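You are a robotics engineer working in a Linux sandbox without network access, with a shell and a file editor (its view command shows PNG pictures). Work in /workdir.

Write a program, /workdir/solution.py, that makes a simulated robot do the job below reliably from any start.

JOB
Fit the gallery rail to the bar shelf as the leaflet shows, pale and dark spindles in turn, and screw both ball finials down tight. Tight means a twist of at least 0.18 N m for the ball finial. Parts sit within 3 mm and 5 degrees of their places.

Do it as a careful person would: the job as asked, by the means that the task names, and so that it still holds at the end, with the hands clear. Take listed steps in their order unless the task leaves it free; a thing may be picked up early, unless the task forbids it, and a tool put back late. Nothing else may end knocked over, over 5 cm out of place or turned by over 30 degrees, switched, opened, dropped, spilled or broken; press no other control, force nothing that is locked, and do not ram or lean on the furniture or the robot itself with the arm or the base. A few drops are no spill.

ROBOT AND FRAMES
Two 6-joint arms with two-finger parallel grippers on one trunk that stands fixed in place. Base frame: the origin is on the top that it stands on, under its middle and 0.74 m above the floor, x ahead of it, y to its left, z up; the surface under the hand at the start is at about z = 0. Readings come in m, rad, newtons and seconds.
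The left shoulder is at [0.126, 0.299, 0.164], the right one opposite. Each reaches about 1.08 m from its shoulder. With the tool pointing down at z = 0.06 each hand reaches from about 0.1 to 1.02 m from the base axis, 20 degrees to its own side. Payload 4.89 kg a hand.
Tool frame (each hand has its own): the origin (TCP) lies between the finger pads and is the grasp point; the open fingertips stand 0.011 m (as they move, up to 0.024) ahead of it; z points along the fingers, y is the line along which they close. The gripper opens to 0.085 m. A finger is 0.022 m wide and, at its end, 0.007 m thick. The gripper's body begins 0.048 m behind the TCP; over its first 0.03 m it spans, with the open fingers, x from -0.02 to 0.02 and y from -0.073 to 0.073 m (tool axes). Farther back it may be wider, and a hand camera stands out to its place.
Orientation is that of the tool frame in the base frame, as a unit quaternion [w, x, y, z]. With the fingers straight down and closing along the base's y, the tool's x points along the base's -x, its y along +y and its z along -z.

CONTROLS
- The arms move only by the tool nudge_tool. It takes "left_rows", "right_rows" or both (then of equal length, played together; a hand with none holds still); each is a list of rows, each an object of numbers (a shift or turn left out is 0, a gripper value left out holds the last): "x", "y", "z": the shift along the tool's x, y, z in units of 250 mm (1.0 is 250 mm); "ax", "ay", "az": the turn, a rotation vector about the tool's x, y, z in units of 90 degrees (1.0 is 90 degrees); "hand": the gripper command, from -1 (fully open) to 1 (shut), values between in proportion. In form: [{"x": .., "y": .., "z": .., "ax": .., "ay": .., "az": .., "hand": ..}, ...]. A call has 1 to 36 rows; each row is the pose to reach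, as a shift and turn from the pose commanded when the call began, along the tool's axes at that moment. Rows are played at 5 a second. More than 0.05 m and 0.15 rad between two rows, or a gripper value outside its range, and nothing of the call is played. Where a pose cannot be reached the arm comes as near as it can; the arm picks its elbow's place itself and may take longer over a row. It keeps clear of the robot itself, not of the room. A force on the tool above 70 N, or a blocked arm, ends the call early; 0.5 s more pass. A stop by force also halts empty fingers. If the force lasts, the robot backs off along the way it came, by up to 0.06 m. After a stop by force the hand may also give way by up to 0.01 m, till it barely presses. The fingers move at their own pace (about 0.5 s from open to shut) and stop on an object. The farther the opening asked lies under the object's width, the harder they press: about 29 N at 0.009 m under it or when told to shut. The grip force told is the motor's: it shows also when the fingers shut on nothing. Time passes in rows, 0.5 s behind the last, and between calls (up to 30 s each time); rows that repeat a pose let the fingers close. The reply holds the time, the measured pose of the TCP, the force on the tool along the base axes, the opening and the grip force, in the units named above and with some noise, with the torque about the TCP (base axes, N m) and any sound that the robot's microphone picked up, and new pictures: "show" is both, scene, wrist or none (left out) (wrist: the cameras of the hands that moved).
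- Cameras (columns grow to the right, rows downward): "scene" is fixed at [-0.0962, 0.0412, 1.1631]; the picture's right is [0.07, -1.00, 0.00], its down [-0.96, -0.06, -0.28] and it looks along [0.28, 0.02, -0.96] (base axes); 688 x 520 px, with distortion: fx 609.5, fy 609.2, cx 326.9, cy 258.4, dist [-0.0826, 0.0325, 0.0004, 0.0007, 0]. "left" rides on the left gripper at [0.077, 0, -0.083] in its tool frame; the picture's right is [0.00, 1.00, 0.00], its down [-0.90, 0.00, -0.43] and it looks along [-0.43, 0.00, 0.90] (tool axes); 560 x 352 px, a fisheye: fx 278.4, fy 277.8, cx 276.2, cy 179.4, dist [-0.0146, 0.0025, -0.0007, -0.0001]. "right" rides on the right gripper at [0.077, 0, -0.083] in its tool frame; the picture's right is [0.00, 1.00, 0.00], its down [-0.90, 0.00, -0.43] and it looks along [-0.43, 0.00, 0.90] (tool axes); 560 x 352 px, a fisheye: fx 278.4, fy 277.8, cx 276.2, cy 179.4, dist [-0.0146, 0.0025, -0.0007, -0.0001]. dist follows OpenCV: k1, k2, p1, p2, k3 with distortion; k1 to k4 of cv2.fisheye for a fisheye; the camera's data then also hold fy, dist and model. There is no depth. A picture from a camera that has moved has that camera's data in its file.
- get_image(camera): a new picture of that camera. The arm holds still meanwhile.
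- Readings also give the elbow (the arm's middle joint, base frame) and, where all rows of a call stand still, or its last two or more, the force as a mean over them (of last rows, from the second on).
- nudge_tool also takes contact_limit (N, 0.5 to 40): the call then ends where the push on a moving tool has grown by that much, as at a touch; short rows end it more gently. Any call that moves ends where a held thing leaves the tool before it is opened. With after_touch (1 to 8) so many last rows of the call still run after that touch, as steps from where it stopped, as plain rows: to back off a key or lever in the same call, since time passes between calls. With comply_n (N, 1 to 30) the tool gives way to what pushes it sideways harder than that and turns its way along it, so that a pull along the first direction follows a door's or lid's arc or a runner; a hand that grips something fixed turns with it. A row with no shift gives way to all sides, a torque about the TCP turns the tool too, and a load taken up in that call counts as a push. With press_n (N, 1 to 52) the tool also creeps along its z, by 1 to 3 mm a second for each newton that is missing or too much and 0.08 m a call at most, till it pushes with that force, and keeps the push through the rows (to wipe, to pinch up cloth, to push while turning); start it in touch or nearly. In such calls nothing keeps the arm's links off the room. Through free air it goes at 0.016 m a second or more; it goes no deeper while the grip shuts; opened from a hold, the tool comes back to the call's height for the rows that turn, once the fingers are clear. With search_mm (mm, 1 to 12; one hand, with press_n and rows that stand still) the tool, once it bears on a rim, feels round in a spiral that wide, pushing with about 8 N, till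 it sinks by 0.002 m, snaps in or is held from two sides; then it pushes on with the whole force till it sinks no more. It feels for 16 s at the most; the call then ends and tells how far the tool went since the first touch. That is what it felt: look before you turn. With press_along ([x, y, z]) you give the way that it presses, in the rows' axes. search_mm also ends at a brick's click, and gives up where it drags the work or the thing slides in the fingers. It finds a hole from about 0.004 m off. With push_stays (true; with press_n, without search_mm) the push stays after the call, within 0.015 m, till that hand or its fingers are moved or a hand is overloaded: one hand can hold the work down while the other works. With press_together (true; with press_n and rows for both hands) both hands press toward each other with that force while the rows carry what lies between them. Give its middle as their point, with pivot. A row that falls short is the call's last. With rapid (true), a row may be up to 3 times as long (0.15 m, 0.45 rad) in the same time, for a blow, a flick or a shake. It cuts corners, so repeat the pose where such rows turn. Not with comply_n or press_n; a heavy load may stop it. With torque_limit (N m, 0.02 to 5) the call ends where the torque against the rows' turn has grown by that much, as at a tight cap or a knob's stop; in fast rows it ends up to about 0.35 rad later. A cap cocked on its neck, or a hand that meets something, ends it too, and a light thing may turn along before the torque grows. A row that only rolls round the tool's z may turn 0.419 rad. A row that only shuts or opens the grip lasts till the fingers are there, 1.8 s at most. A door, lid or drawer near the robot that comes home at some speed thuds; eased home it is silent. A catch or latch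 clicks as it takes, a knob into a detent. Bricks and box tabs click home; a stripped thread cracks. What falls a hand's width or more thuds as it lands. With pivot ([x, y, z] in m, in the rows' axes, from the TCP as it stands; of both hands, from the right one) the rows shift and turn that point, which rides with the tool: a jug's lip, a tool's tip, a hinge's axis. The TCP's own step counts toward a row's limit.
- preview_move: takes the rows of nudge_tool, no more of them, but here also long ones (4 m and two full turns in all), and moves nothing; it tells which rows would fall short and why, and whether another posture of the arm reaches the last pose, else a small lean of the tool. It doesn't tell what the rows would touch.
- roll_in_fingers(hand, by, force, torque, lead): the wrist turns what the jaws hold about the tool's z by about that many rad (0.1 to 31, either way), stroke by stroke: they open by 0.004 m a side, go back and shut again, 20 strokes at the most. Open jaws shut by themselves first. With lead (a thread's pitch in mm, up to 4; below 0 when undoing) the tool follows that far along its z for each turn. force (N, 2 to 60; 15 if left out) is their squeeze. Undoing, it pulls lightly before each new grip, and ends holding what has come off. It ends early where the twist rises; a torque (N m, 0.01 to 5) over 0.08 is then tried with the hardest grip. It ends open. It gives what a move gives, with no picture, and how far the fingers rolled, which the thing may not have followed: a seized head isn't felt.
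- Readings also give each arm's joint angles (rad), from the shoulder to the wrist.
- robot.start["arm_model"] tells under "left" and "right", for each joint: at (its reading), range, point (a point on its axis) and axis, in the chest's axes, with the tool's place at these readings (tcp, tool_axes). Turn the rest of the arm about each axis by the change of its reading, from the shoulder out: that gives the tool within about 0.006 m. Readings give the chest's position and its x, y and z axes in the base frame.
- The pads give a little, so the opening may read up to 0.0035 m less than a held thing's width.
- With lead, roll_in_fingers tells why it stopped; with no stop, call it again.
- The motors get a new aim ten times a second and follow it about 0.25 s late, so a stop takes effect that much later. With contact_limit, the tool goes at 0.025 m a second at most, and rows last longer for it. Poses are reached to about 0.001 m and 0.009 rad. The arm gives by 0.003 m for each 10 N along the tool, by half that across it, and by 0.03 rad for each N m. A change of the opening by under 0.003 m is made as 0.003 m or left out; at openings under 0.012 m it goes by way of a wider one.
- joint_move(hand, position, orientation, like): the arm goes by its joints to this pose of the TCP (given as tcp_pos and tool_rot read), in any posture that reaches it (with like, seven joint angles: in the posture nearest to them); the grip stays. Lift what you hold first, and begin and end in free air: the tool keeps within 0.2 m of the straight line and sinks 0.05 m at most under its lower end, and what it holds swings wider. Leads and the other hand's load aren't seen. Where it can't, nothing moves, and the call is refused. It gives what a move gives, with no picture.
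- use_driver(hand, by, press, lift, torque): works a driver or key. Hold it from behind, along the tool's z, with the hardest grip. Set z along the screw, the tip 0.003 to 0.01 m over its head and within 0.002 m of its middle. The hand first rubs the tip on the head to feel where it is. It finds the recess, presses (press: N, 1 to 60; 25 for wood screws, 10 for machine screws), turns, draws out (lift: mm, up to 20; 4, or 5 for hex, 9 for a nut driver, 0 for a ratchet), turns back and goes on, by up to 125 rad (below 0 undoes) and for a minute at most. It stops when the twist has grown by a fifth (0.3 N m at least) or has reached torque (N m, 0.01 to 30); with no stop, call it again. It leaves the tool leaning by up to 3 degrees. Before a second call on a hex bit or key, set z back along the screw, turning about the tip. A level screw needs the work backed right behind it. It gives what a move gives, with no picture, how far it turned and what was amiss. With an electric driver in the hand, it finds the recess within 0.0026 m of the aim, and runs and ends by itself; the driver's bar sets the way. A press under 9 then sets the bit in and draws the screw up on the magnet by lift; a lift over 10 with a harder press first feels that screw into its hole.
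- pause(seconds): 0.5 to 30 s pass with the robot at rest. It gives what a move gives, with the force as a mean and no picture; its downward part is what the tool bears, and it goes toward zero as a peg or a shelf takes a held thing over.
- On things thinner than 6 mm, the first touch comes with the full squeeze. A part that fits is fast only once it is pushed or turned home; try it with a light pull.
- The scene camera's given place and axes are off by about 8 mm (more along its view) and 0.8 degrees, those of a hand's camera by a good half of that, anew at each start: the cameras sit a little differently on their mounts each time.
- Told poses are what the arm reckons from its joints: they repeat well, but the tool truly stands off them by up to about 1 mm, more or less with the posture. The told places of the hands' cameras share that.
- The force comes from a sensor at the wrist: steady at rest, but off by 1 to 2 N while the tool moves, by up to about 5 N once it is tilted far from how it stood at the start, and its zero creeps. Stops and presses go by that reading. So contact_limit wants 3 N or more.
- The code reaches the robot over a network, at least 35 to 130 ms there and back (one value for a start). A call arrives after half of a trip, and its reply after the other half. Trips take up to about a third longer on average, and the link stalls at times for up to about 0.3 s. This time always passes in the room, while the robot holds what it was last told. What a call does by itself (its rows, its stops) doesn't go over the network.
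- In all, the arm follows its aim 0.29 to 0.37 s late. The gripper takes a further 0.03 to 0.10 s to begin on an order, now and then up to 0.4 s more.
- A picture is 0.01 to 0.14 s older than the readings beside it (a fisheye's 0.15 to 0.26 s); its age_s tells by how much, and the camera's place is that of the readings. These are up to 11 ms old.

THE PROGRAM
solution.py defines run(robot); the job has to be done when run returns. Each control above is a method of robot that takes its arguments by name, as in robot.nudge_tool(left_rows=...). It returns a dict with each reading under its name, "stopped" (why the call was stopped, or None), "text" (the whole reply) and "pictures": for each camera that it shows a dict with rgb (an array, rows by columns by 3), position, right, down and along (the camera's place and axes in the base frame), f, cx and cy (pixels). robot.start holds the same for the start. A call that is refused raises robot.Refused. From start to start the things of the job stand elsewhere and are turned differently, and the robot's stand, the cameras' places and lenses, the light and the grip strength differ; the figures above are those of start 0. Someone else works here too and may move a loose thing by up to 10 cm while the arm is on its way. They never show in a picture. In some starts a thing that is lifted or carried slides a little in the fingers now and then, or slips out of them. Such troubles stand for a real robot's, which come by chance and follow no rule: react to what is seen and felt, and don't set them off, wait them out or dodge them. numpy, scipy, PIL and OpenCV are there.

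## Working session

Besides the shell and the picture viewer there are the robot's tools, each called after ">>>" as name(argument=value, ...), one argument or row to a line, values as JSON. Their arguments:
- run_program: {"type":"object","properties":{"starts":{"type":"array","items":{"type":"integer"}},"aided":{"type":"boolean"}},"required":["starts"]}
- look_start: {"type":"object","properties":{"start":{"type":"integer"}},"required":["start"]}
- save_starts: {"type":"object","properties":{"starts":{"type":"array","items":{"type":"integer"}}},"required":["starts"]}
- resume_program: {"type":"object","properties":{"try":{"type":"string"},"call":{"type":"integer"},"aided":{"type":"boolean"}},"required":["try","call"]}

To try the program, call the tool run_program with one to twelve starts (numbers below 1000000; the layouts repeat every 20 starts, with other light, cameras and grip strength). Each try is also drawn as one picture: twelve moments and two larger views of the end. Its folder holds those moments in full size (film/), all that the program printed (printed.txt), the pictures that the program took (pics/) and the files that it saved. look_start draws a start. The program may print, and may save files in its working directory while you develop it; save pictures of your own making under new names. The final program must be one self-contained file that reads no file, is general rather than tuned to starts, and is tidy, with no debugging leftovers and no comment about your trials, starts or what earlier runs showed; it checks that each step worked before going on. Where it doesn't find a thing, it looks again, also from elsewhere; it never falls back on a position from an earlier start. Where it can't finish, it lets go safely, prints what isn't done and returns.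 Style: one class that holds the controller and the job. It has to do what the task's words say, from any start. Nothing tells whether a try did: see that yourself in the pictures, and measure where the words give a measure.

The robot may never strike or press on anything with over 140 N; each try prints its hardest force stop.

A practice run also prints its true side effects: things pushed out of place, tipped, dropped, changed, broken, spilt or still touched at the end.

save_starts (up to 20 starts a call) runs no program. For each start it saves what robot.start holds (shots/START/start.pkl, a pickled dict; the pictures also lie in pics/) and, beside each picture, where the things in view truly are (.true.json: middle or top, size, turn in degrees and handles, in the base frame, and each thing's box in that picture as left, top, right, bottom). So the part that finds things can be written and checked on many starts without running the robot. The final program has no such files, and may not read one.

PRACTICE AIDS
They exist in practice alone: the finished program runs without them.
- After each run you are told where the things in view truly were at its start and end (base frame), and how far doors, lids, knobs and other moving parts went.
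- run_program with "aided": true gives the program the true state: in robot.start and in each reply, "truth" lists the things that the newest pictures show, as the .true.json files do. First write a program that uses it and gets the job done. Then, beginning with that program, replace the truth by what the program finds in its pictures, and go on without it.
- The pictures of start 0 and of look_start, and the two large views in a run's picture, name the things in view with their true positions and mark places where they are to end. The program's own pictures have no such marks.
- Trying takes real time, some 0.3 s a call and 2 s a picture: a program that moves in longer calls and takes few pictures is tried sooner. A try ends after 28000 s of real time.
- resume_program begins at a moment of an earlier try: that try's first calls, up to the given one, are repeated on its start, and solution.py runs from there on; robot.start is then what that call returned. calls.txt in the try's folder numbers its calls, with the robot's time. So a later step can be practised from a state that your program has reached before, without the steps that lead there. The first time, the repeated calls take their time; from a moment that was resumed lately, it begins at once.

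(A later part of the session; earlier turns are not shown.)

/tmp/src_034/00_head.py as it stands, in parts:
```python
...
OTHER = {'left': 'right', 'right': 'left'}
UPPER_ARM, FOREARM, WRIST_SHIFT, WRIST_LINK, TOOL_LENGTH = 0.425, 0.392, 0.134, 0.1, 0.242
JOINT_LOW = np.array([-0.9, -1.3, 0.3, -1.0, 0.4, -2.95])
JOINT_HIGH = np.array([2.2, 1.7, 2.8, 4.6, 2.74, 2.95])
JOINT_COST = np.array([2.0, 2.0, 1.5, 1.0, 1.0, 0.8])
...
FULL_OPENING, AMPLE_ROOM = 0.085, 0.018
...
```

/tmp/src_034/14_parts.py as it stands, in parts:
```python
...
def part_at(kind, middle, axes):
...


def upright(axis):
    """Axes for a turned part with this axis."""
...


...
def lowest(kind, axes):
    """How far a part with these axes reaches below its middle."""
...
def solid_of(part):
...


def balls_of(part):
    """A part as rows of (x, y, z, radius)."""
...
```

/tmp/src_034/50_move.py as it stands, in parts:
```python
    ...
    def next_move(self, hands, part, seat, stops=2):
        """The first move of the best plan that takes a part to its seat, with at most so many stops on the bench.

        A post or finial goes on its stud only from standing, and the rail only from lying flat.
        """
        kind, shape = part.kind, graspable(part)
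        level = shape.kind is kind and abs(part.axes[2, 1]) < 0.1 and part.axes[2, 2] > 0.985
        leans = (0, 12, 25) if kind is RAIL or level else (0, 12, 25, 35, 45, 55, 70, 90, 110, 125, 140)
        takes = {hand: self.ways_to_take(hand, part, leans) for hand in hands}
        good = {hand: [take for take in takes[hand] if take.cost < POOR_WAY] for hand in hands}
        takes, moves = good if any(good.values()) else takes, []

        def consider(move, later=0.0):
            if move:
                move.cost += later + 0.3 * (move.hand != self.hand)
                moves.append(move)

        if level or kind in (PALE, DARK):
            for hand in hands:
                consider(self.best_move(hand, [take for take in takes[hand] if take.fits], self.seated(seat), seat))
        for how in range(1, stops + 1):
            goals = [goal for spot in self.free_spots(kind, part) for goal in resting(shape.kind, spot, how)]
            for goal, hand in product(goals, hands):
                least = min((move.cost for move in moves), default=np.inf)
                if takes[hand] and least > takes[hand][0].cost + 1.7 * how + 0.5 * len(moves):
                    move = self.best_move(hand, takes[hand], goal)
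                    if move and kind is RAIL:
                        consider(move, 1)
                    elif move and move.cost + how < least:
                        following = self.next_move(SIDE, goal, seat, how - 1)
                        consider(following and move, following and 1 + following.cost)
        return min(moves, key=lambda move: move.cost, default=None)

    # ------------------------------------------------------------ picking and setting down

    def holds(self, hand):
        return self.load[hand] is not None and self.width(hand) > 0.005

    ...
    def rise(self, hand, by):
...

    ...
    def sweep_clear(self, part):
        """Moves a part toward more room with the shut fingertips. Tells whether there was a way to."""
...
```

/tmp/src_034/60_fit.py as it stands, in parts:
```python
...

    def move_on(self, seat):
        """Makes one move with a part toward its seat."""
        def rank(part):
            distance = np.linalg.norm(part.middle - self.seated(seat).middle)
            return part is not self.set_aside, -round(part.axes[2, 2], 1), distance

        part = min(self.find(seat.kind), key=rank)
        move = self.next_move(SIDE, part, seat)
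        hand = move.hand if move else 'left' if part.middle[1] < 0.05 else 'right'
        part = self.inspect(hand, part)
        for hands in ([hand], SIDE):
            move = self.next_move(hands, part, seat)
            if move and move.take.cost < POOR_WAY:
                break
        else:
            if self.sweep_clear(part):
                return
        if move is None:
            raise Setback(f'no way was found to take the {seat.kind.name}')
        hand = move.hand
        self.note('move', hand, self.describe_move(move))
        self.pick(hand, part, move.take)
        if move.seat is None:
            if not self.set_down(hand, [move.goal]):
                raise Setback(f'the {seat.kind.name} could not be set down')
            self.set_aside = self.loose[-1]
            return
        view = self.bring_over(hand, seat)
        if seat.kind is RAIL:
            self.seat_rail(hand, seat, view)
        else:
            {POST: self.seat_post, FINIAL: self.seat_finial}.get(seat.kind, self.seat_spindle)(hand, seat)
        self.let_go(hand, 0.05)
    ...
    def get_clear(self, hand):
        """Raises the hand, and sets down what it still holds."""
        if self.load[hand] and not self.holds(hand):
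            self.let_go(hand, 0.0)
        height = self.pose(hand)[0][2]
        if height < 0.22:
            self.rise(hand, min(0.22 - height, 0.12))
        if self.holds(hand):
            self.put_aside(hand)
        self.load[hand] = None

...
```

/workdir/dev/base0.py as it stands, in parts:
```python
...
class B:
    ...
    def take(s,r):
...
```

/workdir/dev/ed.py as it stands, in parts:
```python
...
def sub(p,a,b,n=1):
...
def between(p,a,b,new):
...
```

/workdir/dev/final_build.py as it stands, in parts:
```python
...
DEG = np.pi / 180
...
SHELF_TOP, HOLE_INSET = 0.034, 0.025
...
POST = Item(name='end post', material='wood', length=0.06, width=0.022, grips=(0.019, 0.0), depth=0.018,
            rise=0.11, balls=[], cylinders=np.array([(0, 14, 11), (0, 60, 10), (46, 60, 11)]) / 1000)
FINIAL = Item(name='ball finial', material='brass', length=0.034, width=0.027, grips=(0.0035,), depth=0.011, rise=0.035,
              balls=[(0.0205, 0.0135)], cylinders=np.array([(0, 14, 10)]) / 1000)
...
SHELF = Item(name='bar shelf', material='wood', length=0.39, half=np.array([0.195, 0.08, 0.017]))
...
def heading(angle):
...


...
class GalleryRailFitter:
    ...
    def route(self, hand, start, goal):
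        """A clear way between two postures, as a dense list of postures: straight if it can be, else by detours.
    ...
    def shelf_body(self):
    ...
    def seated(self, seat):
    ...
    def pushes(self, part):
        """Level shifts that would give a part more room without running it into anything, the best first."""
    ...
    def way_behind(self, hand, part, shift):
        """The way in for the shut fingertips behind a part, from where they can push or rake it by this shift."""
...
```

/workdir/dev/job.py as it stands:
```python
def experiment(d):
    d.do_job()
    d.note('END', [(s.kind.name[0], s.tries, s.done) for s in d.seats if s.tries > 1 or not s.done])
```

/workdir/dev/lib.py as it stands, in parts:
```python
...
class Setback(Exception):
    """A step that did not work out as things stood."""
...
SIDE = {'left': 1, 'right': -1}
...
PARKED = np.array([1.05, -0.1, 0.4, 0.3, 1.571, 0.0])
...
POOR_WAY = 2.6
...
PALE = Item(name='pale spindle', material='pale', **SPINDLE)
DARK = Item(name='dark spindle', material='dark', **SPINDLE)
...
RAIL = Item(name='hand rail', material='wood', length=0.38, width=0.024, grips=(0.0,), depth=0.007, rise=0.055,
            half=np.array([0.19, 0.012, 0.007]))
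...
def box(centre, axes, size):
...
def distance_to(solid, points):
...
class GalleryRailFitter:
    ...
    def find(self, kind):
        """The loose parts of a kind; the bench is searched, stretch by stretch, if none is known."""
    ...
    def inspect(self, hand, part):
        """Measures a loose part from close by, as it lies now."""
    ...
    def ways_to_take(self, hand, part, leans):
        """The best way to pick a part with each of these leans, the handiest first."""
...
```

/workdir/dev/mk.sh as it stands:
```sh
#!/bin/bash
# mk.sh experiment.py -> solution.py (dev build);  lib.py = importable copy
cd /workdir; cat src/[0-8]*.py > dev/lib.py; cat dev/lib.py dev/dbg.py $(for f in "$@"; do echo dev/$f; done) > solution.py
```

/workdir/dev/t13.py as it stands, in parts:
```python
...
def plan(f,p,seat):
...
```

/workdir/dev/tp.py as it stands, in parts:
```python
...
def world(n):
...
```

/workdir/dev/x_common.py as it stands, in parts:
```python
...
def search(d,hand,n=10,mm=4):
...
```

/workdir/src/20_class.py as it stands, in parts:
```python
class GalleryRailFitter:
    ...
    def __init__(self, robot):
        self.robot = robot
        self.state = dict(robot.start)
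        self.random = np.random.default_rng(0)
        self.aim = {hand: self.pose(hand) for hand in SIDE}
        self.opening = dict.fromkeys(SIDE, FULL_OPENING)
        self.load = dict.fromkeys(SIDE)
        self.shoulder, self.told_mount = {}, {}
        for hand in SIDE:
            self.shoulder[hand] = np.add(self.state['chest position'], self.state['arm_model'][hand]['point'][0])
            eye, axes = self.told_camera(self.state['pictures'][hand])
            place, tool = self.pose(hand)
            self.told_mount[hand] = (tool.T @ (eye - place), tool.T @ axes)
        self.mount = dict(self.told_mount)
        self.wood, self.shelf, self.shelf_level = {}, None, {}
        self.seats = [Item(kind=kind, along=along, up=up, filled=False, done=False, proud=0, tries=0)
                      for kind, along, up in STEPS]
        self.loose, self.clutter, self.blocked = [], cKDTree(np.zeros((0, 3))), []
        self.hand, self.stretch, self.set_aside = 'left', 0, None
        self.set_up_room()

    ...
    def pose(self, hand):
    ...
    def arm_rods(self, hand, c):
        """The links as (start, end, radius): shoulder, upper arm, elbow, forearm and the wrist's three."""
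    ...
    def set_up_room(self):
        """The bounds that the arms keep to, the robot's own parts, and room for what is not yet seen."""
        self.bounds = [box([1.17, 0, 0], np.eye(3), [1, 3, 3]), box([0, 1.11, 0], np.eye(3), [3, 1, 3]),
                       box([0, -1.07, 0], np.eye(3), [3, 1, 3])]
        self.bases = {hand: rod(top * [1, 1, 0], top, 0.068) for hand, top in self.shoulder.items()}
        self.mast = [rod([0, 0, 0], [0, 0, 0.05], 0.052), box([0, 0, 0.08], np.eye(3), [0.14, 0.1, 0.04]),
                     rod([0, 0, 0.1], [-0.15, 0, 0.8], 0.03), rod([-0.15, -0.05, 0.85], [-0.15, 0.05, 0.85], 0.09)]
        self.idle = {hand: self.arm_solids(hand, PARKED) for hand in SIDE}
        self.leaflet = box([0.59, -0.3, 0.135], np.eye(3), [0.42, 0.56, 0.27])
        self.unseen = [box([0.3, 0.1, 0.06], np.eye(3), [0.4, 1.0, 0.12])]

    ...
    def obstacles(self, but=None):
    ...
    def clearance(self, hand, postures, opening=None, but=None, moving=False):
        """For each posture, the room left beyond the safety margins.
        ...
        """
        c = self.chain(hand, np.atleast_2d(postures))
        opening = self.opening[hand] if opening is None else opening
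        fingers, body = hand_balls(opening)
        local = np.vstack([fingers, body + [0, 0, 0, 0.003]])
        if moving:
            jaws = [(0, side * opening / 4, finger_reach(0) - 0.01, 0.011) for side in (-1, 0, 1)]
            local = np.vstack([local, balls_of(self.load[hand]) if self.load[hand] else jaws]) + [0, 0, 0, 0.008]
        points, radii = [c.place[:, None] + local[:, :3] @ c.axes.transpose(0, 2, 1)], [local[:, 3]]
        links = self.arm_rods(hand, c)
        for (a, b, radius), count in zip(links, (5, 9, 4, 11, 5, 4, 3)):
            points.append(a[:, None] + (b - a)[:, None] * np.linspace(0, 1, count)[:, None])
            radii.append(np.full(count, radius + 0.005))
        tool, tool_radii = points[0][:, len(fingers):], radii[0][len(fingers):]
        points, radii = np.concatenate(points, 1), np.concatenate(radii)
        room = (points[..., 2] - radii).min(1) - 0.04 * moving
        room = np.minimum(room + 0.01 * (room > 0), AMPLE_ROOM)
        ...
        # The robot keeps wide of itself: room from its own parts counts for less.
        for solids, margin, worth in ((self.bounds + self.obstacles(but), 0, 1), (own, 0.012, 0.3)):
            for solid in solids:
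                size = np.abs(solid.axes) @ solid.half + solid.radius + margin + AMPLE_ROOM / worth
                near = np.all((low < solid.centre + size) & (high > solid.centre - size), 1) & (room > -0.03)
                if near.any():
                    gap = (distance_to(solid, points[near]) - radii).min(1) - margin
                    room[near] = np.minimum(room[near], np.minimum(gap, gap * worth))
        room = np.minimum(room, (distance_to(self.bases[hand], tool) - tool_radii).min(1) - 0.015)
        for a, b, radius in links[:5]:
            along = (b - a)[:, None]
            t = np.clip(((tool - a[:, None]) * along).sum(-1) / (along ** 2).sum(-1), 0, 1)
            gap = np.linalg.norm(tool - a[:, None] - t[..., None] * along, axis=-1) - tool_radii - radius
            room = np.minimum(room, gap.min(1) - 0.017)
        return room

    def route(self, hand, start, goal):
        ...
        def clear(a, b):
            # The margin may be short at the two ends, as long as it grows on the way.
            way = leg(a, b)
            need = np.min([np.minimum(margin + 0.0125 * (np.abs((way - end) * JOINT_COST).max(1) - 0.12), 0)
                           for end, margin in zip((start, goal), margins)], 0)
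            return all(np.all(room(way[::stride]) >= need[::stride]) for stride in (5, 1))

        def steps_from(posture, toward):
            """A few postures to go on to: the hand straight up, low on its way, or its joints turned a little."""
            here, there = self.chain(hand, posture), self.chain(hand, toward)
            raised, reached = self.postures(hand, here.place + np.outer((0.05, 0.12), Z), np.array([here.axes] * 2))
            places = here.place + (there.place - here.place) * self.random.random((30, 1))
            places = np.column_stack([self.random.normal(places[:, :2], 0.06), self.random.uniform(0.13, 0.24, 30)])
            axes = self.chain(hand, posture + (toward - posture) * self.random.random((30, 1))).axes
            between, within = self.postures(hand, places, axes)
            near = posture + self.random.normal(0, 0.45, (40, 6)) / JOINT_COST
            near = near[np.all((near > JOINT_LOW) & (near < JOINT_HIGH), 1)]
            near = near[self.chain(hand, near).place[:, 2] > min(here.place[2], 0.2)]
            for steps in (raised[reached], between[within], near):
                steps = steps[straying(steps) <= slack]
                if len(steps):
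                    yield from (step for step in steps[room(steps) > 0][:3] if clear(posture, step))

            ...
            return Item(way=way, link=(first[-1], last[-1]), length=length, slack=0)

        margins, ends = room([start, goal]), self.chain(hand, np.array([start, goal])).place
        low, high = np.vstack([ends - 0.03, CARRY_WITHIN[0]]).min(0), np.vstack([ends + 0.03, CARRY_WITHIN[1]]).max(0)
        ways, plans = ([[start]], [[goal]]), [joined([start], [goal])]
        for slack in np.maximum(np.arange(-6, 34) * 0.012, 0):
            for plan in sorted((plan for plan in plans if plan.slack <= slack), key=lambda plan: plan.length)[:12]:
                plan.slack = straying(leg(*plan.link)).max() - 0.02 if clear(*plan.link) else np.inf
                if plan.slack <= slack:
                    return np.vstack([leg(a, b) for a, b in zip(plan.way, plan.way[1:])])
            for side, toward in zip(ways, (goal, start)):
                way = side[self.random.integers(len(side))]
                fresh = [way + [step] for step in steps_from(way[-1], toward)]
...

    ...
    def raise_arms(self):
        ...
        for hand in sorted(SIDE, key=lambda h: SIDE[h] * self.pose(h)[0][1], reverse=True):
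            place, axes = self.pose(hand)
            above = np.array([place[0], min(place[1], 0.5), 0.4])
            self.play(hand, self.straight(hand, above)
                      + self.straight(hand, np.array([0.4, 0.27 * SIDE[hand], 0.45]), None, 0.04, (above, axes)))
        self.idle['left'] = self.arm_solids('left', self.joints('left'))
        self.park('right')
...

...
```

```bash
cd /workdir && cp /tmp/src_034/20_class.py src/ && cd dev && python - <<'E'
from ed import *
F='20_class.py'
between(F,"        points, radii = [c.place[:, None] + local","        room = np.minimum(room, (distance_to(self.bases[hand]",'''        links, counts = self.arm_rods(hand, c), (5, 9, 4, 11, 5, 4, 3)
        points = np.concatenate([c.place[:, None] + local[:, :3] @ c.axes.transpose(0, 2, 1)]
                                + [np.linspace(a, b, count, axis=1) for (a, b, _), count in zip(links, counts)], 1)
        radii = np.append(local[:, 3], np.repeat([radius + 0.005 for _, _, radius in links], counts))
        bulges = np.append(np.zeros(len(local)), np.repeat(LINK_BULGES, counts))
        tool, tool_radii = points[:, len(fingers):len(local)], local[len(fingers):, 3]
        room = (points[..., 2] - radii - bulges).min(1) - 0.04 * moving
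        room = np.minimum(room + 0.01 * (room > 0), AMPLE_ROOM)
        own = self.mast + [self.bases[OTHER[hand]]] + self.idle[OTHER[hand]]
        # The robot keeps wide of itself: room from its own parts counts for less.
        for solids, wide, worth in ((self.bounds + self.obstacles(but), radii + bulges, 1), (own, radii + 0.012, 0.3)):
            low, high = (points - wide[:, None]).min(1), (points + wide[:, None]).max(1)
            for solid in solids:
                size = np.abs(solid.axes) @ solid.half + solid.radius + AMPLE_ROOM / worth
                near = np.all((low < solid.centre + size) & (high > solid.centre - size), 1) & (room > -0.03)
                if near.any():
                    gap = (distance_to(solid, points[near]) - wide).min(1)
                    room[near] = np.minimum(room[near], np.minimum(gap, gap * worth))
''')
sub('00_head.py',"JOINT_LOW =","LINK_BULGES = (0.0, 0.026, 0.008, 0.03, 0.0, 0.004, 0.0)\nJOINT_LOW =")
sub(F,'''        self.bounds = [box([1.17, 0, 0], np.eye(3), [1, 3, 3]), box([0, 1.11, 0], np.eye(3), [3, 1, 3]),
                       box([0, -1.07, 0], np.eye(3), [3, 1, 3])]
''','''        self.bounds = [box([1.17, 0, 0], np.eye(3), [1, 3, 3]), box([0, -1.07, 0], np.eye(3), [3, 1, 3]),
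                       box([0, 1.11, 1.13], np.eye(3), [3, 1, 2]), box([0, 1.19, 0], np.eye(3), [3, 1, 3])]
''')
sub(F,'''            need = np.min([np.minimum(margin + 0.0125 * (np.abs((way - end) * JOINT_COST).max(1) - 0.12), 0)
                           for end, margin in zip((start, goal), margins)], 0)
''','''            gone = np.abs((way[:, None] - [start, goal]) * JOINT_COST).max(-1)
            need = np.minimum(margins + np.maximum(-2 * margins, 0.0125) * (gone - 0.12), 0).min(1)
''')
E
grep -n "def clearance" -A42 ../src/20_class.py
```

```text
130:    def clearance(self, hand, postures, opening=None, but=None, moving=False):
131-        """For each posture, the room left beyond the safety margins.
132-
133-        On the move, the hand and its load keep wider of things, take nothing between the open fingers, and stay above
134-        all that may lie about on the bench.
135-        """
136-        c = self.chain(hand, np.atleast_2d(postures))
137-        opening = self.opening[hand] if opening is None else opening
138-        fingers, body = hand_balls(opening)
139-        local = np.vstack([fingers, body + [0, 0, 0, 0.003]])
140-        if moving:
141-            jaws = [(0, side * opening / 4, finger_reach(0) - 0.01, 0.011) for side in (-1, 0, 1)]
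142-            local = np.vstack([local, balls_of(self.load[hand]) if self.load[hand] else jaws]) + [0, 0, 0, 0.008]
143-        links, counts = self.arm_rods(hand, c), (5, 9, 4, 11, 5, 4, 3)
144-        points = np.concatenate([c.place[:, None] + local[:, :3] @ c.axes.transpose(0, 2, 1)]
145-                                + [np.linspace(a, b, count, axis=1) for (a, b, _), count in zip(links, counts)], 1)
146-        radii = np.append(local[:, 3], np.repeat([radius + 0.005 for _, _, radius in links], counts))
147-        bulges = np.append(np.zeros(len(local)), np.repeat(LINK_BULGES, counts))
148-        tool, tool_radii = points[:, len(fingers):len(local)], local[len(fingers):, 3]
149-        room = (points[..., 2] - radii - bulges).min(1) - 0.04 * moving
150-        room = np.minimum(room + 0.01 * (room > 0), AMPLE_ROOM)
151-        own = self.mast + [self.bases[OTHER[hand]]] + self.idle[OTHER[hand]]
152-        # The robot keeps wide of itself: room from its own parts counts for less.
153-        for solids, wide, worth in ((self.bounds + self.obstacles(but), radii + bulges, 1), (own, radii + 0.012, 0.3)):
154-            low, high = (points - wide[:, None]).min(1), (points + wide[:, None]).max(1)
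155-            for solid in solids:
156-                size = np.abs(solid.axes) @ solid.half + solid.radius + AMPLE_ROOM / worth
157-                near = np.all((low < solid.centre + size) & (high > solid.centre - size), 1) & (room > -0.03)
158-                if near.any():
159-                    gap = (distance_to(solid, points[near]) - wide).min(1)
160-                    room[near] = np.minimum(room[near], np.minimum(gap, gap * worth))
161-        room = np.minimum(room, (distance_to(self.bases[hand], tool) - tool_radii).min(1) - 0.015)
162-        for a, b, radius in links[:5]:
163-            along = (b - a)[:, None]
164-            t = np.clip(((tool - a[:, None]) * along).sum(-1) / (along ** 2).sum(-1), 0, 1)
165-            gap = np.linalg.norm(tool - a[:, None] - t[..., None] * along, axis=-1) - tool_radii - radius
166-            room = np.minimum(room, gap.min(1) - 0.017)
167-        return room
168-
169-    def route(self, hand, start, goal):
170-        """A clear way between two postures, as a dense list of postures: straight if it can be, else by detours.
171-
172-        A part is carried low and well within the bench where that is possible, so that it comes to no harm if it slips.
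```

```bash
cd /workdir/dev && python - <<'E'
from ed import *
F='20_class.py'
sub(F,'''            """A few postures to go on to: the hand straight up, low on its way, or its joints turned a little."""
''','''            """A few postures to go on to: straight up, low on the way, turned a little, or back as the arm came."""
''')
sub(F,"for steps in (raised[reached], between[within], near):","for steps in (raised[reached], between[within], near, self.came_by[hand]):")
sub(F,'''                if plan.slack <= slack:
''','''                if plan.slack <= slack:
                    self.came_by[hand] = np.vstack([plan.way[-2::-1], self.came_by[hand]])[:8]
''')
sub(F,"steps[room(steps) > 0][:3] if clear(posture, step))","steps[room(steps) > 0][:most] if clear(posture, step))")
sub(F,"for steps in (raised[reached], between[within], near, self.came_by[hand]):","for steps, most in ((raised[reached], 2), (between[within], 3), (near, 3),\n                                (self.came_by[hand], 8 * (slack > 0))):")
sub(F,'''        self.load = dict.fromkeys(SIDE)
''','''        self.load = dict.fromkeys(SIDE)
        self.came_by = dict.fromkeys(SIDE, PARKED[None])
''')
F='60_fit.py'
sub(F,'''        """Raises the hand, and sets down what it still holds."""
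''','''        """Raises the hand as far as the arm has room, and sets down what it still holds."""
''')
sub(F,'''        height = self.pose(hand)[0][2]
        if height < 0.22:
            self.rise(hand, min(0.22 - height, 0.12))
''','''        place, axes = self.pose(hand)
        rises = np.linspace(np.clip(0.22 - place[2], 0, 0.12), 0, 7)
        postures, reached = self.postures(hand, place + rises[:, None] * Z, np.array([axes] * 7))
        self.rise(hand, rises[np.argmax(np.minimum(self.clearance(hand, postures, moving=True), 0) + reached)])
''')
sub(F,'''        part = min(self.find(seat.kind), key=rank)
        move = self.next_move(SIDE, part, seat)
        hand = move.hand if move else 'left' if part.middle[1] < 0.05 else 'right'
        part = self.inspect(hand, part)
        for hands in ([hand], SIDE):
            move = self.next_move(hands, part, seat)
            if move and move.take.cost < POOR_WAY:
                break
        else:
            if self.sweep_clear(part):
                return
        if move is None:
            raise Setback(f'no way was found to take the {seat.kind.name}')
''','''        part, move = self.size_up(min(self.find(seat.kind), key=rank), seat)
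        if not is_good(move):
            # Room is made in two ways, by turns: what stands in the way is put aside, or the part is swept clear.
            other = seat.tries % 2 and self.in_the_way(part, seat)
            if other:
                part, move = self.size_up(other)
            elif self.sweep_clear(part):
                return
        if move is None:
            raise Setback(f'no way was found to take the {part.kind.name}')
''')
sub(F,"raise Setback(f'the {seat.kind.name} could not be set down')","raise Setback(f'the {part.kind.name} could not be set down')")
sub(F,'''    def move_on(self, seat):
''','''    def size_up(self, part, seat=None):
        """Measures a loose part from close by. Returns it as it lies, and its next move or None."""
        move = self.next_move(SIDE, part, seat)
        hand = move.hand if move else 'left' if part.middle[1] < 0.05 else 'right'
        part = self.inspect(hand, part)
        move = self.next_move([hand], part, seat)
        return part, move if is_good(move) else self.next_move(SIDE, part, seat)

    def move_on(self, seat):
''')
F='50_move.py'
sub(F,'''        A post or finial goes on its stud only from standing, and the rail only from lying flat.
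''','''        A post or finial goes on its stud only from standing, and the rail only from lying flat. With no seat, the part
        goes no farther than to a free spot.
''')
sub(F,"        if level or kind in (PALE, DARK):","        if seat and (level or kind in (PALE, DARK)):")
sub(F,"if move and kind is RAIL:","if move and (kind is RAIL or not seat):")
sub(F,'''
    # ------------------------------------------------------------ picking and setting down
''','''
    def in_the_way(self, part, seat):
        """A loose part next to this one that can be put aside, and that alone keeps the hands from it; or None."""
        for other in [other for other in self.loose if other is not part]:
            if distance_to(solid_of(other), part.middle) < 0.08:
                self.loose.remove(other)
                freed = is_good(self.next_move(SIDE, part, seat))
                self.loose.append(other)
                if freed and is_good(self.next_move(SIDE, other, None)):
                    return other
        return None

    # ------------------------------------------------------------ picking and setting down
''')
open('/workdir/src/14_parts.py','a').write('''def is_good(move):
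    return move is not None and move.take.cost < POOR_WAY


''')
E
tail -12 ../src/14_parts.py; head -3 ../src/20_class.py; ./mk.sh job.py; python final.py; (python tp.py 0 1 2 3 4 5 6 7 8 9 > /tmp/a.txt & python tp.py 10 11 12 13 14 15 16 17 18 19 > /tmp/b.txt; wait; cat /tmp/a.txt /tmp/b.txt)
```

```text
        turns = [turn(yaw * DEG * Z) @ turn(tilt * Y) for yaw in (90, 270, 135, 225, 45, 315, 180, 0)]
    return [part_at(kind, np.append(spot[:2], lowest(kind, axes)), axes) for axes in turns]


def slant_cost(axes):
    """What it costs that the tool slants from pointing straight down."""
    slant = np.pi - tilt_of(axes)
    return 0.5 * slant * (1 + slant)
def is_good(move):
    return move is not None and move.take.cost < POOR_WAY



class GalleryRailFitter:
    """The controller and the job.
unused: ['run', '__init__']
long: []
1925 lines
0 n12 S r-12/0.2 S r-12/0.4 S r-25/0.6 S r-25/0.9 S r-12/0.2 S r-12/0.3 S r-25/0.4 P l0/0.1 P l0/0.1 R r0/0.1 F l-90/2.4 l55/0.9 l0/0.1 F l0/0.1 6s max 3.4
1 n12 S r-12/0.2 S r0/0.1 S r-12/0.2 S r-12/0.5 S r-12/0.2 S r0/0.1 S r-12/0.2 P l0/0.1 P r-12/0.7 R r-12/0.2 F l55/0.3 l0/0.1 F l55/1.8 r0/0.1 4s max 1.1
2 n12 S r-12/0.2 S r-12/0.2 S r-12/0.4 S r-25/0.4 S r-12/0.2 S r0/0.4 S r-12/0.2 P l-12/0.2 P l-55/1.5 r0/0.1 R r0/0.1 F l55/2.9 l0/0.1 F l-12/0.2 4s max 1.1
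3 n12 S r-12/0.2 S r-12/0.4 S r-25/0.6 S r-25/0.9 S r-12/0.2 S r-12/0.3 S r-25/0.4 P l-25/1.0 l0/0.1 P r0/1.2 R r0/0.1 F l25/0.9 l0/0.1 F l55/1.3 r0/0.1 5s max 1.3
4 n12 S r-12/0.2 S r-12/0.4 S r-25/0.6 S r-25/0.9 S r-12/0.2 S r12/0.5 S r-25/0.4 P l-12/0.2 P r-12/0.9 R r0/0.1 r0/0.1 F r-45/2.0 l0/0.1 F l-45/1.9 r0/0.1 4s max 1.1
5 n12 S r-12/0.2 S r-12/0.5 S r-25/0.4 S r-25/0.8 S r-12/0.2 S r-12/0.3 S r-25/0.4 P r-45/0.9 l-12/0.2 P l-55/0.9 r0/0.1 R r-12/0.2 F l55/0.5 l0/0.1 F l-125/0.2 l-45/0.9 r-12/0.2 10s max 3.5
6 n12 S r-25/0.4 S r-12/0.2 S r0/0.2 S r-12/0.4 S r-12/0.2 S r0/0.1 S r-12/0.2 P l0/0.1 P l-55/1.2 r-12/0.2 R r0/0.1 F l-45/1.7 l0/0.1 F l-90/1.4 l-45/0.9 r-12/0.2 10s max 4.3
7 n12 S r-12/0.2 S r-12/0.4 S r-25/0.4 S r-25/0.8 S r-12/0.2 S r-12/0.2 S r-25/0.4 P l-90/0.1 l-55/0.8 l0/0.1 P l-12/0.2 R r0/0.1 r0/0.1 F l55/0.3 l0/0.1 F l-35/2.0 r0/0.1 7s max 1.9
8 n12 S r-12/0.2 S r0/0.1 S r-12/0.2 S r-12/0.4 S r0/0.1 S r0/0.1 S r-12/0.2 P l0/0.1 P l-55/1.4 r0/0.1 R r0/0.1 F r-35/1.4 l0/0.1 F l0/0.1 4s max 1.4
9 n12 S r-12/0.2 S r-12/0.4 S r-25/0.5 S r-25/0.9 S r-12/0.2 S r-12/0.3 S r-25/0.4 P l0/0.1 P r-12/1.0 R r0/0.1 F l0/0.1 F l35/0.8 r0/0.1 3s max 0.9
10 n12 S r-12/0.2 S r-12/0.3 S r-25/0.4 S r-25/0.7 S r0/0.3 S r-12/0.2 S r-25/0.4 P l-12/0.2 P r-12/1.0 R r0/0.1 F r35/1.3 l0/0.1 F l55/0.5 r0/0.1 3s max 0.8
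11 n12 S r-12/0.2 S r-12/0.4 S r-25/0.4 S r-25/0.9 S r-12/0.2 S r-12/0.3 S r-25/0.4 P l0/0.1 P r0/1.3 R r0/0.1 F l90/1.8 r-45/0.8 r-12/0.2 F l-12/0.2 6s max 2.9
12 n12 S r-12/0.2 S r0/0.1 S r-12/0.2 S r-12/0.5 S r-12/0.2 S r0/0.1 S r-12/0.2 P l0/0.1 P r0/1.2 R r-12/0.2 F l-90/0.9 r-45/0.8 l0/0.3 F l-125/0.2 l-45/0.9 r0/0.1 10s max 3.5
13 n12 S r-12/0.2 S r0/0.1 S r-12/0.2 S r-12/0.4 S r-12/0.2 S r0/0.1 S r-12/0.2 P l0/0.1 P r-12/0.7 R r0/0.1 F l-45/0.8 l0/0.1 F l-90/1.4 l-45/0.8 r0/0.1 6s max 2.2
14 n12 S r-12/0.2 S r-12/0.4 S r-25/0.5 S r-25/0.9 S r-12/0.2 S r-12/0.4 S r-25/0.4 P l-12/0.2 P l-55/0.7 r0/0.1 R r0/0.1 F l-45/0.8 l0/0.1 F l-12/0.2 5s max 1.4
15 n12 S r-12/0.2 S r-12/0.2 S r-12/0.3 S r-25/0.4 S r0/0.1 S r-12/0.2 S r-12/0.3 P l-55/1.0 l0/0.1 P l-55/0.8 r-12/0.2 R r0/0.1 F l0/0.1 F l-25/0.4 5s max 1.4
16 n12 S r-12/0.2 S r-12/0.4 S r-25/0.4 S r-25/0.8 S r-12/0.2 S r-12/0.2 S r-12/0.8 P l0/0.1 P l0/0.1 R r0/0.2 F l90/2.3 r-45/0.8 l0/0.1 F r-45/2.1 r0/0.2 8s max 3.2
17 n12 S r-12/0.2 S r0/0.1 S r-12/0.2 S r-12/0.4 S r-12/0.2 S r0/0.1 S r-12/0.2 P l0/0.1 P l-55/0.8 r0/0.1 R r0/0.1 F l-110/2.5 r-45/0.8 l0/0.1 F r55/2.0 r0/0.1 8s max 3.3
18 n12 S r-12/0.2 S r0/0.1 S r-12/0.2 S r-12/0.3 S r-12/0.2 S r0/0.1 S r-12/0.2 P r-55/0.8 l0/0.1 P r-12/0.9 R r0/0.1 F l-45/0.8 l0/0.1 F l55/0.8 r0/0.1 5s max 0.9
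19 n12 S r-25/0.4 S r-12/0.2 S r-25/0.4 S r-25/0.6 S r-12/0.2 S r-12/0.2 S r-12/0.4 P l0/0.1 P l-55/1.1 r0/0.1 R r0/0.1 F l-45/0.8 l0/0.1 F l-125/0.8 l-45/0.9 r-12/0.2 8s max 3.4
```

```bash
cd /workdir/dev && python - <<'E'
from ed import *
sub('14_parts.py','''(1 + slant)
def is_good(move):
    return move is not None and move.take.cost < POOR_WAY


''','''(1 + slant)


def is_good(move):
    return move is not None and move.take.cost < POOR_WAY

''')
E
./mk.sh job.py; python final.py; grep -n -B6 "^class Gallery" final_build.py; grep -n -B4 "^def materials" final_build.py; python -m pycodestyle --version 2>&1 | head -1
cat > t14.py <<'E'
# recoverability of parts dropped anywhere against something (kinematic only)
from tp import *
rng=np.random.default_rng(int(sys.argv[1])); N=int(sys.argv[2])
def plan(f,p,seat):
    tr=''; stuck=0
    for it in range(1,8):
        m=f.next_move(SIDE,p,seat)
        if is_good(m): return tr+'take %s %.1f/%.1f'%(m.hand[0],m.take.cost,m.cost)
        o=it%2 and f.in_the_way(p,seat)
        if o:
            g=f.next_move(SIDE,o,None).goal; f.loose.remove(o); f.loose.append(g); tr+='aside %s %s; '%(o.kind.name,np.round(g.middle[:2]*1000)); continue
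        O=[]
        for shift,hand in product(f.pushes(p),('right','left')):
            w=len(O)<8 and f.way_behind(hand,p,shift)
            if w: O.append((w.cost+.12*len(O),hand,shift,w))
        for _,hand,shift,w in sorted(O,key=lambda o:o[0]):
            if w and f.route(hand,PARKED,w.above) is not None: break
        else: return tr+('POOR %.1f'%m.take.cost if m else 'STUCK')
        tr+='push %s %s; '%(hand[0],np.round(shift[:2]*1000)); p.middle=p.middle+shift
        if distance_to(solid_of(f.shelf_body()),p.middle*[1,1,0])>0: p.middle[2]=lowest(p.kind,p.axes)
    return tr+'ENDLESS'
for n in map(int,sys.argv[3:]):
    f=world(n); f.hand='right'; all_=sorted(f.loose,key=lambda p:-abs(p.middle[1]))
    for k in range(N):
        step=rng.choice([0,1,2,3,4,5,6,6,7,8,10,11])
        if n==11 and k==0: step=6
        for i,s in enumerate(f.seats): s.filled=i<step
        seat=f.seats[step]; kind=seat.kind
        f.loose=[]
        for K in (PALE,DARK,POST,RAIL,FINIAL):
            f.loose+=[p for p in all_ if p.kind is K][:max(sum(s.kind is K and not s.filled for s in f.seats)-(K is kind),0)]
        src=[p for p in all_ if p.kind is kind][0].middle
        while True:
            c=src+(f.seated(seat).middle-src)*rng.uniform(0,.7)+rng.normal(0,.07,3)*[1,1,0]
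            ax=upright(heading(rng.uniform(0,6.28) if rng.random()<.5 else rng.integers(4)*np.pi/2+rng.normal(0,.05))+Z*(.16 if kind is FINIAL else -.04 if kind is not POST else 0))
            if n==11 and k==0: c=np.array([.3305,.3365,0]); ax=upright(Y-.04*Z)
            d=distance_to(solid_of(f.shelf_body()),c*[1,1,0]+.01*Z); p=part_at(kind,np.append(c[:2],lowest(kind,ax)+(SHELF_TOP if d<0 else 0)),ax); B=balls_of(p)
            S=f.obstacles()+f.mast+list(f.bases.values()); S=[s for s in S if d>=0 or np.abs(s.half-SHELF.half).max()>1e-6]
            room=min((distance_to(s,B[:,:3])-B[:,3]).min() for s in S)
            if d>=0: room=min(room,(cKDTree(f.clutter.data[:,:2]).query(B[:,:2])[0]-B[:,3]).min())
            if 0<room<.01 or (n==11 and k==0): break
        f.loose.append(p); t=time.time()
        print(n,kind.name.split()[-1][:4],step,'on ' if d<0 else 'off',np.round(p.middle[:2]*1000),'yaw %d'%(np.arctan2(ax[1,2],ax[0,2])/DEG),plan(f,p,seat),'%.0fs'%(time.time()-t),flush=True)
E
(timeout 560 python t14.py 1 8 11 1 2 3 4 > /tmp/a.txt & timeout 560 python t14.py 2 8 5 6 7 8 9 > /tmp/b.txt; wait; cat /tmp/a.txt /tmp/b.txt | grep -c take;  cat /tmp/a.txt /tmp/b.txt | grep -v "[0-9] take")
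```

```text
unused: ['run', '__init__']
long: []
1926 lines
600-
601-
602-def is_good(move):
603-    return move is not None and move.take.cost < POOR_WAY
604-
605-
606:class GalleryRailFitter:
280-def darker_inside(inner, outer):
281-    return 2 * (outer[..., 0] - inner[..., 0]) / (outer[..., 0].max(1, keepdims=True) + 10)
282-
283-
284:def materials(rgb, wood):
python3.13: No module named pycodestyle
60
11 spin 6 off [330. 336.] yaw 90 aside hand rail [460. 270.]; take r 0.1/3.0 5s
11 spin 6 off [121. 307.] yaw 89 STUCK 4s
11 spin 2 off [ 90. 295.] yaw -176 push r [-3. 45.]; STUCK 9s
11 post 8 off [84.  7.] yaw -45 STUCK 3s
1 spin 4 off [348. 421.] yaw -87 push r [-2. 45.]; take l 1.4/4.7 7s
2 spin 6 off [137. 261.] yaw -178 STUCK 3s
2 spin 0 off [142. 383.] yaw -91 STUCK 4s
2 post 8 on  [149.  34.] yaw -89 push r [-0. 45.]; STUCK 18s
3 spin 2 off [316. 228.] yaw 91 push r [  2. -90.]; take l 2.2/5.4 6s
3 spin 0 off [170. 541.] yaw 178 STUCK 4s
4 fini 10 on  [119. -86.] yaw 34 push l [74. 51.]; STUCK 12s
4 spin 4 off [123. 345.] yaw -110 STUCK 1s
4 spin 2 off [ 98. 305.] yaw -4 STUCK 2s
4 spin 2 off [186. 305.] yaw 7 POOR 5.3 1s
4 spin 0 off [210. 298.] yaw 177 push r [-45.   2.]; push r [-45.   2.]; STUCK 5s
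5 fini 10 off [  29. -337.] yaw -41 POOR 2.8 9s
5 spin 1 off [282. 548.] yaw 17 STUCK 5s
5 spin 5 off [309. 473.] yaw -89 push r [  1. -90.]; take r 1.8/4.7 6s
5 spin 2 off [106. 337.] yaw 57 POOR 3.4 3s
5 spin 6 off [116. 313.] yaw 177 STUCK 2s
5 fini 11 on  [153.  52.] yaw 89 push r [ 44. -79.]; take r 1.9/3.8 5s
6 fini 11 on  [169.  73.] yaw -89 push r [ 46. -77.]; take l 1.9/4.4 5s
6 spin 3 off [105. 345.] yaw 2 push r [-61. -66.]; take r 1.9/2.7 5s
7 spin 5 off [309. 475.] yaw -91 push r [ -2. -90.]; take r 2.5/4.1 6s
7 spin 6 off [230. 311.] yaw -179 push r [-45.  -0.]; STUCK 4s
7 spin 1 off [179. 506.] yaw -88 STUCK 5s
8 spin 5 off [363. 448.] yaw -88 aside hand rail [500. 270.]; take r 0.9/1.9 4s
9 post 8 on  [177. 138.] yaw 92 push r [86. 27.]; take r 1.2/3.6 7s
9 post 7 off [115. -72.] yaw 87 STUCK 5s
9 spin 6 off [109. 312.] yaw -92 STUCK 3s
```

```bash
cd /workdir && python - <<'E'
import glob,re
for fn in sorted(glob.glob('runs/0[23][23456]_*/log.txt')):
    L=open(fn).read().split('\n'); A=open(fn.replace('log.txt','allcalls.txt')).read().split('\n')
    step=''
    for i,l in enumerate(L):
        if 'STEP' in l: step=l.split('STEP ')[1]
        if 'SETBACK' in l and ('left the tool' in l or 'slipped' in l):
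            n=int(l[1:].split()[0]); kind=' '.join(step.split()[:2]); a=A[n-1]
            row=re.search(r'in row (\d+)',a); pos=re.search(r'\} (\[[^\]]*\])',a)
            f=[x.split('found ')[1].split(' m')[0] for x in L[i:i+40] if 'found '+kind in x and ' t0 ' not in x][:1]
            print(fn[5:-8],step,'row',row and row.group(1),'/',a.split()[4],pos and pos.group(1),f)
E
```

```text
022_start9 ball finial -0.168 1 row None / 17 [397.3  46.3  24.7] ['ball finial [429.8 -41.4  12.1] t78']
023_start5 end post -0.168 3 row 8 / 14 [265.3 233.9 168.1] []
023_start7 end post 0.168 1 row 2 / 13 [400.   60.2  46.5] ['end post [414.6  75.4  13.7] t90']
024_start16 ball finial -0.168 1 row 24 / 26 [436.8  87.8  98.4] ['ball finial [471.9  53.7  12.4] t101']
024_start17 dark spindle -0.0 1 row 10 / 28 [272.3 286.1 194.2] ['dark spindle [215.7 306.5  25.6] t106']
024_start17 end post -0.168 1 row 17 / 17 [439.   21.9  97.3] ['end post [438.9 101.3  12.9] t90']
024_start17 ball finial 0.168 1 row 29 / 36 [ 209.1 -426.8  411.9] ['ball finial [ 239.2 -165.    17.9] t159']
024_start19 ball finial -0.168 2 row 6 / 6 [439.6 140.1 103. ] ['ball finial [419.2 104.3  12.9] t70']
024_start9 dark spindle -0.0 1 row 5 / 5 [248.3 438.9 139.2] ['dark spindle [233.2 381.8  30.4] t91']
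025_start14 dark spindle -0.084 1 row 19 / 36 [215.5 396.8 195.8] ['dark spindle [199.2 307.7  35.2] t77']
025_start17 pale spindle 0.042 1 row 8 / 23 [234.9 239.9 159.8] ['pale spindle [244.6 233.2  43.3] t89']
025_start17 pale spindle -0.126 1 row 6 / 8 [186.7 162.6  93.1] ['pale spindle [ 21.4 125.    7.8] t95']
025_start17 pale spindle -0.126 3 row 6 / 8 [185.2 163.6  93.3] ['pale spindle [ 32.8 147.9   7.8] t95']
025_start17 pale spindle -0.126 5 row 6 / 8 [187.9 160.4  92.9] ['pale spindle [122.3 133.9  10.2] t96']
025_start2 pale spindle 0.126 1 row 10 / 24 [176.9  88.5 149.8] ['pale spindle [232.6 111.3  43.7] t93']
025_start25 dark spindle -0.084 1 row 29 / 36 [179.  196.2 137. ] ['dark spindle [151.9 249.9  39.8] t96']
025_start30 ball finial -0.168 1 row 25 / 30 [430.4  96.8 132.6] ['ball finial [509.1  35.8  13.2] t73']
026_start12 ball finial 0.168 3 row 15 / 24 [316.5 -61.9 144.6] ['ball finial [320.2 -77.1  12.6] t79']
026_start12 ball finial -0.168 2 row 11 / 24 [415.6 120.8 102.7] ['ball finial [378.8 120.6  13.4] t77']
026_start16 dark spindle -0.084 1 row 15 / 36 [226.5 277.  203.9] ['dark spindle [270.2 235.2  41.6] t92']
026_start16 hand rail -0.0 1 row 5 / 18 [302.1 275.9 165.4] ['hand rail [338.9 322.4  33.9] t4']
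026_start16 ball finial -0.168 2 row 11 / 25 [438.  116.  182.6] ['ball finial [487.   91.2  12.4] t74']
026_start2 ball finial -0.168 6 row 12 / 26 [305.3 194.7 137.3] ['ball finial [283.7 204.4  19. ] t162']
034_start504 end post -0.168 1 row 36 / 36 [324.4  17.8 192.4] ['end post [279.9  40.9  10.1] t86']
034_start504 end post -0.168 2 row 20 / 36 [349.2  44.  126.2] ['end post [369.6   7.9  14. ] t89']
034_start504 ball finial 0.168 2 row 6 / 6 [439.3  62.7 101.8] ['ball finial [452.6  85.1  11.6] t85']
034_start504 ball finial 0.168 3 row 6 / 6 [458.6  93.6  86.2] ['ball finial [431.6 113.7  12.8] t81']
034_start507 end post -0.168 1 row 5 / 17 [ 251.  -150.9  164.6] ['end post [ 317.  -152.8   12.8] t87']
034_start511 dark spindle -0.0 1 row 4 / 26 [247.9 408.9 173.3] ['dark spindle [332.7 396.2  10.3] t97']
034_start513 dark spindle -0.084 1 row 18 / 24 [221.2 154.3 150.5] ['dark spindle [224.5 108.3  41.3] t92']
```

```bash
cd /workdir/dev && cat > t16.py <<'E'
from tp import *
import lib
C=[(11,6,121,307,89,0),(11,2,90,295,-176,0),(11,8,84,7,-45,0),(2,6,137,261,-178,0),(2,0,142,383,-91,0),(2,8,149,34,-89,1),(3,0,170,541,178,0),(4,10,119,-86,34,1),(4,4,123,345,-110,0),(4,2,186,305,7,0),(4,0,210,298,177,0),(5,1,282,548,17,0),(5,6,116,313,177,0),(7,6,230,311,-179,0),(7,1,179,506,-88,0),(9,7,115,-72,87,0),(9,6,109,312,-92,0)]
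def case(n,step,x,y,yaw,on,W={}):
    if n not in W: f=world(n); W[n]=(f,sorted(f.loose,key=lambda p:-abs(p.middle[1])))
    f,all_=W[n]; f.hand='right'
    for i,s in enumerate(f.seats): s.filled=i<step
    seat=f.seats[step]; kind=seat.kind; f.loose=[]
    for K in (PALE,DARK,POST,RAIL,FINIAL):
        f.loose+=[p for p in all_ if p.kind is K][:max(sum(s.kind is K and not s.filled for s in f.seats)-(K is kind),0)]
    ax=upright(heading(yaw*DEG)+Z*(.16 if kind is FINIAL else -.04 if kind is not POST else 0))
    p=part_at(kind,np.array([x/1e3,y/1e3,lowest(kind,ax)+SHELF_TOP*on]),ax); f.loose.append(p)
    return f,p,seat
if __name__=='__main__':
  for c in C[int(sys.argv[1])::2]:
    f,p,seat=case(*c); lib.POOR_WAY=2.6
    T={h:[round(w.cost,1) for w in f.ways_to_take(h,p,(0,12,25,35,45,55,70,90,110,125,140))][:3] for h in SIDE}
    lib.POOR_WAY=9; P=f.pushes(p)
    O=[(h[0],tuple(np.round(s[:2]*1000).astype(int).tolist()),round(float(w.cost),1)) for s,h in product(P,SIDE) if (w:=f.way_behind(h,p,s))]
    rel=(p.middle-f.shelf.place)@f.shelf.axes
    print(c,'rel',np.round(rel[:2]*1000),{h:list(map(float,v)) for h,v in T.items()},len(P),O[:6],flush=True)
E
(python t16.py 0 > /tmp/a.txt & python t16.py 1 > /tmp/b.txt; wait; cat /tmp/a.txt /tmp/b.txt)
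```

```text
(11, 6, 121, 307, 89, 0) rel [-212.  -38.] {'left': [], 'right': []} 10 []
(11, 8, 84, 7, -45, 0) rel [ 89. -55.] {'left': [], 'right': []} 5 []
(2, 0, 142, 383, -91, 0) rel [-334.   -2.] {'left': [], 'right': []} 4 []
(3, 0, 170, 541, 178, 0) rel [-454.  -20.] {'left': [], 'right': []} 18 []
(4, 4, 123, 345, -110, 0) rel [-250.  -20.] {'left': [], 'right': []} 3 [('r', (-15, -42), 4.2)]
(4, 0, 210, 298, 177, 0) rel [-214.   72.] {'left': [], 'right': []} 3 [('r', (45, -2), 1.0), ('l', (-45, 2), 2.0), ('r', (-45, 2), 0.4), ('r', (-90, 5), 0.4)]
(5, 6, 116, 313, 177, 0) rel [-214.  -25.] {'left': [], 'right': []} 4 []
(7, 1, 179, 506, -88, 0) rel [409.   4.] {'left': [], 'right': []} 12 []
(9, 6, 109, 312, -92, 0) rel [-220.  -33.] {'left': [], 'right': []} 8 []
(11, 2, 90, 295, -176, 0) rel [-198.  -68.] {'left': [], 'right': []} 17 [('l', (-59, -68), 3.6), ('l', (-39, -81), 3.5), ('l', (-30, -34), 3.6), ('l', (-20, -40), 3.5), ('l', (45, 3), 1.7), ('r', (45, 3), 1.3)]
(2, 6, 137, 261, -178, 0) rel [-212.   -1.] {'left': [], 'right': []} 8 []
(2, 8, 149, 34, -89, 1) rel [15. 21.] {'left': [], 'right': []} 16 [('l', (63, 65), 2.7), ('r', (63, 65), 2.7), ('l', (65, -63), 2.8), ('r', (65, -63), 2.7), ('l', (32, -31), 2.7), ('r', (32, -31), 2.6)]
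(4, 10, 119, -86, 34, 1) rel [179.  27.] {'left': [3.2, 3.5, 3.7], 'right': [3.2, 3.5, 3.7]} 32 [('l', (75, 50), 1.1), ('r', (75, 50), 3.1), ('l', (85, 29), 1.3), ('r', (85, 29), 3.3), ('l', (59, 68), 0.9), ('r', (59, 68), 1.9)]
(4, 2, 186, 305, 7, 0) rel [-218.   47.] {'left': [], 'right': [6.4]} 0 []
(5, 1, 282, 548, 17, 0) rel [-456.  131.] {'left': [], 'right': []} 15 [('r', (10, 44), 5.4)]
(7, 6, 230, 311, -179, 0) rel [210. -30.] {'left': [3.6, 3.6, 3.8], 'right': [2.9, 3.0, 3.0]} 3 [('l', (45, 1), 3.6), ('l', (-45, -1), 1.3), ('r', (-45, -1), 0.4), ('l', (-90, -2), 1.5)]
(9, 7, 115, -72, 87, 0) rel [164. -40.] {'left': [], 'right': []} 13 [('l', (-5, -90), 2.9), ('l', (-2, -45), 2.9)]
```

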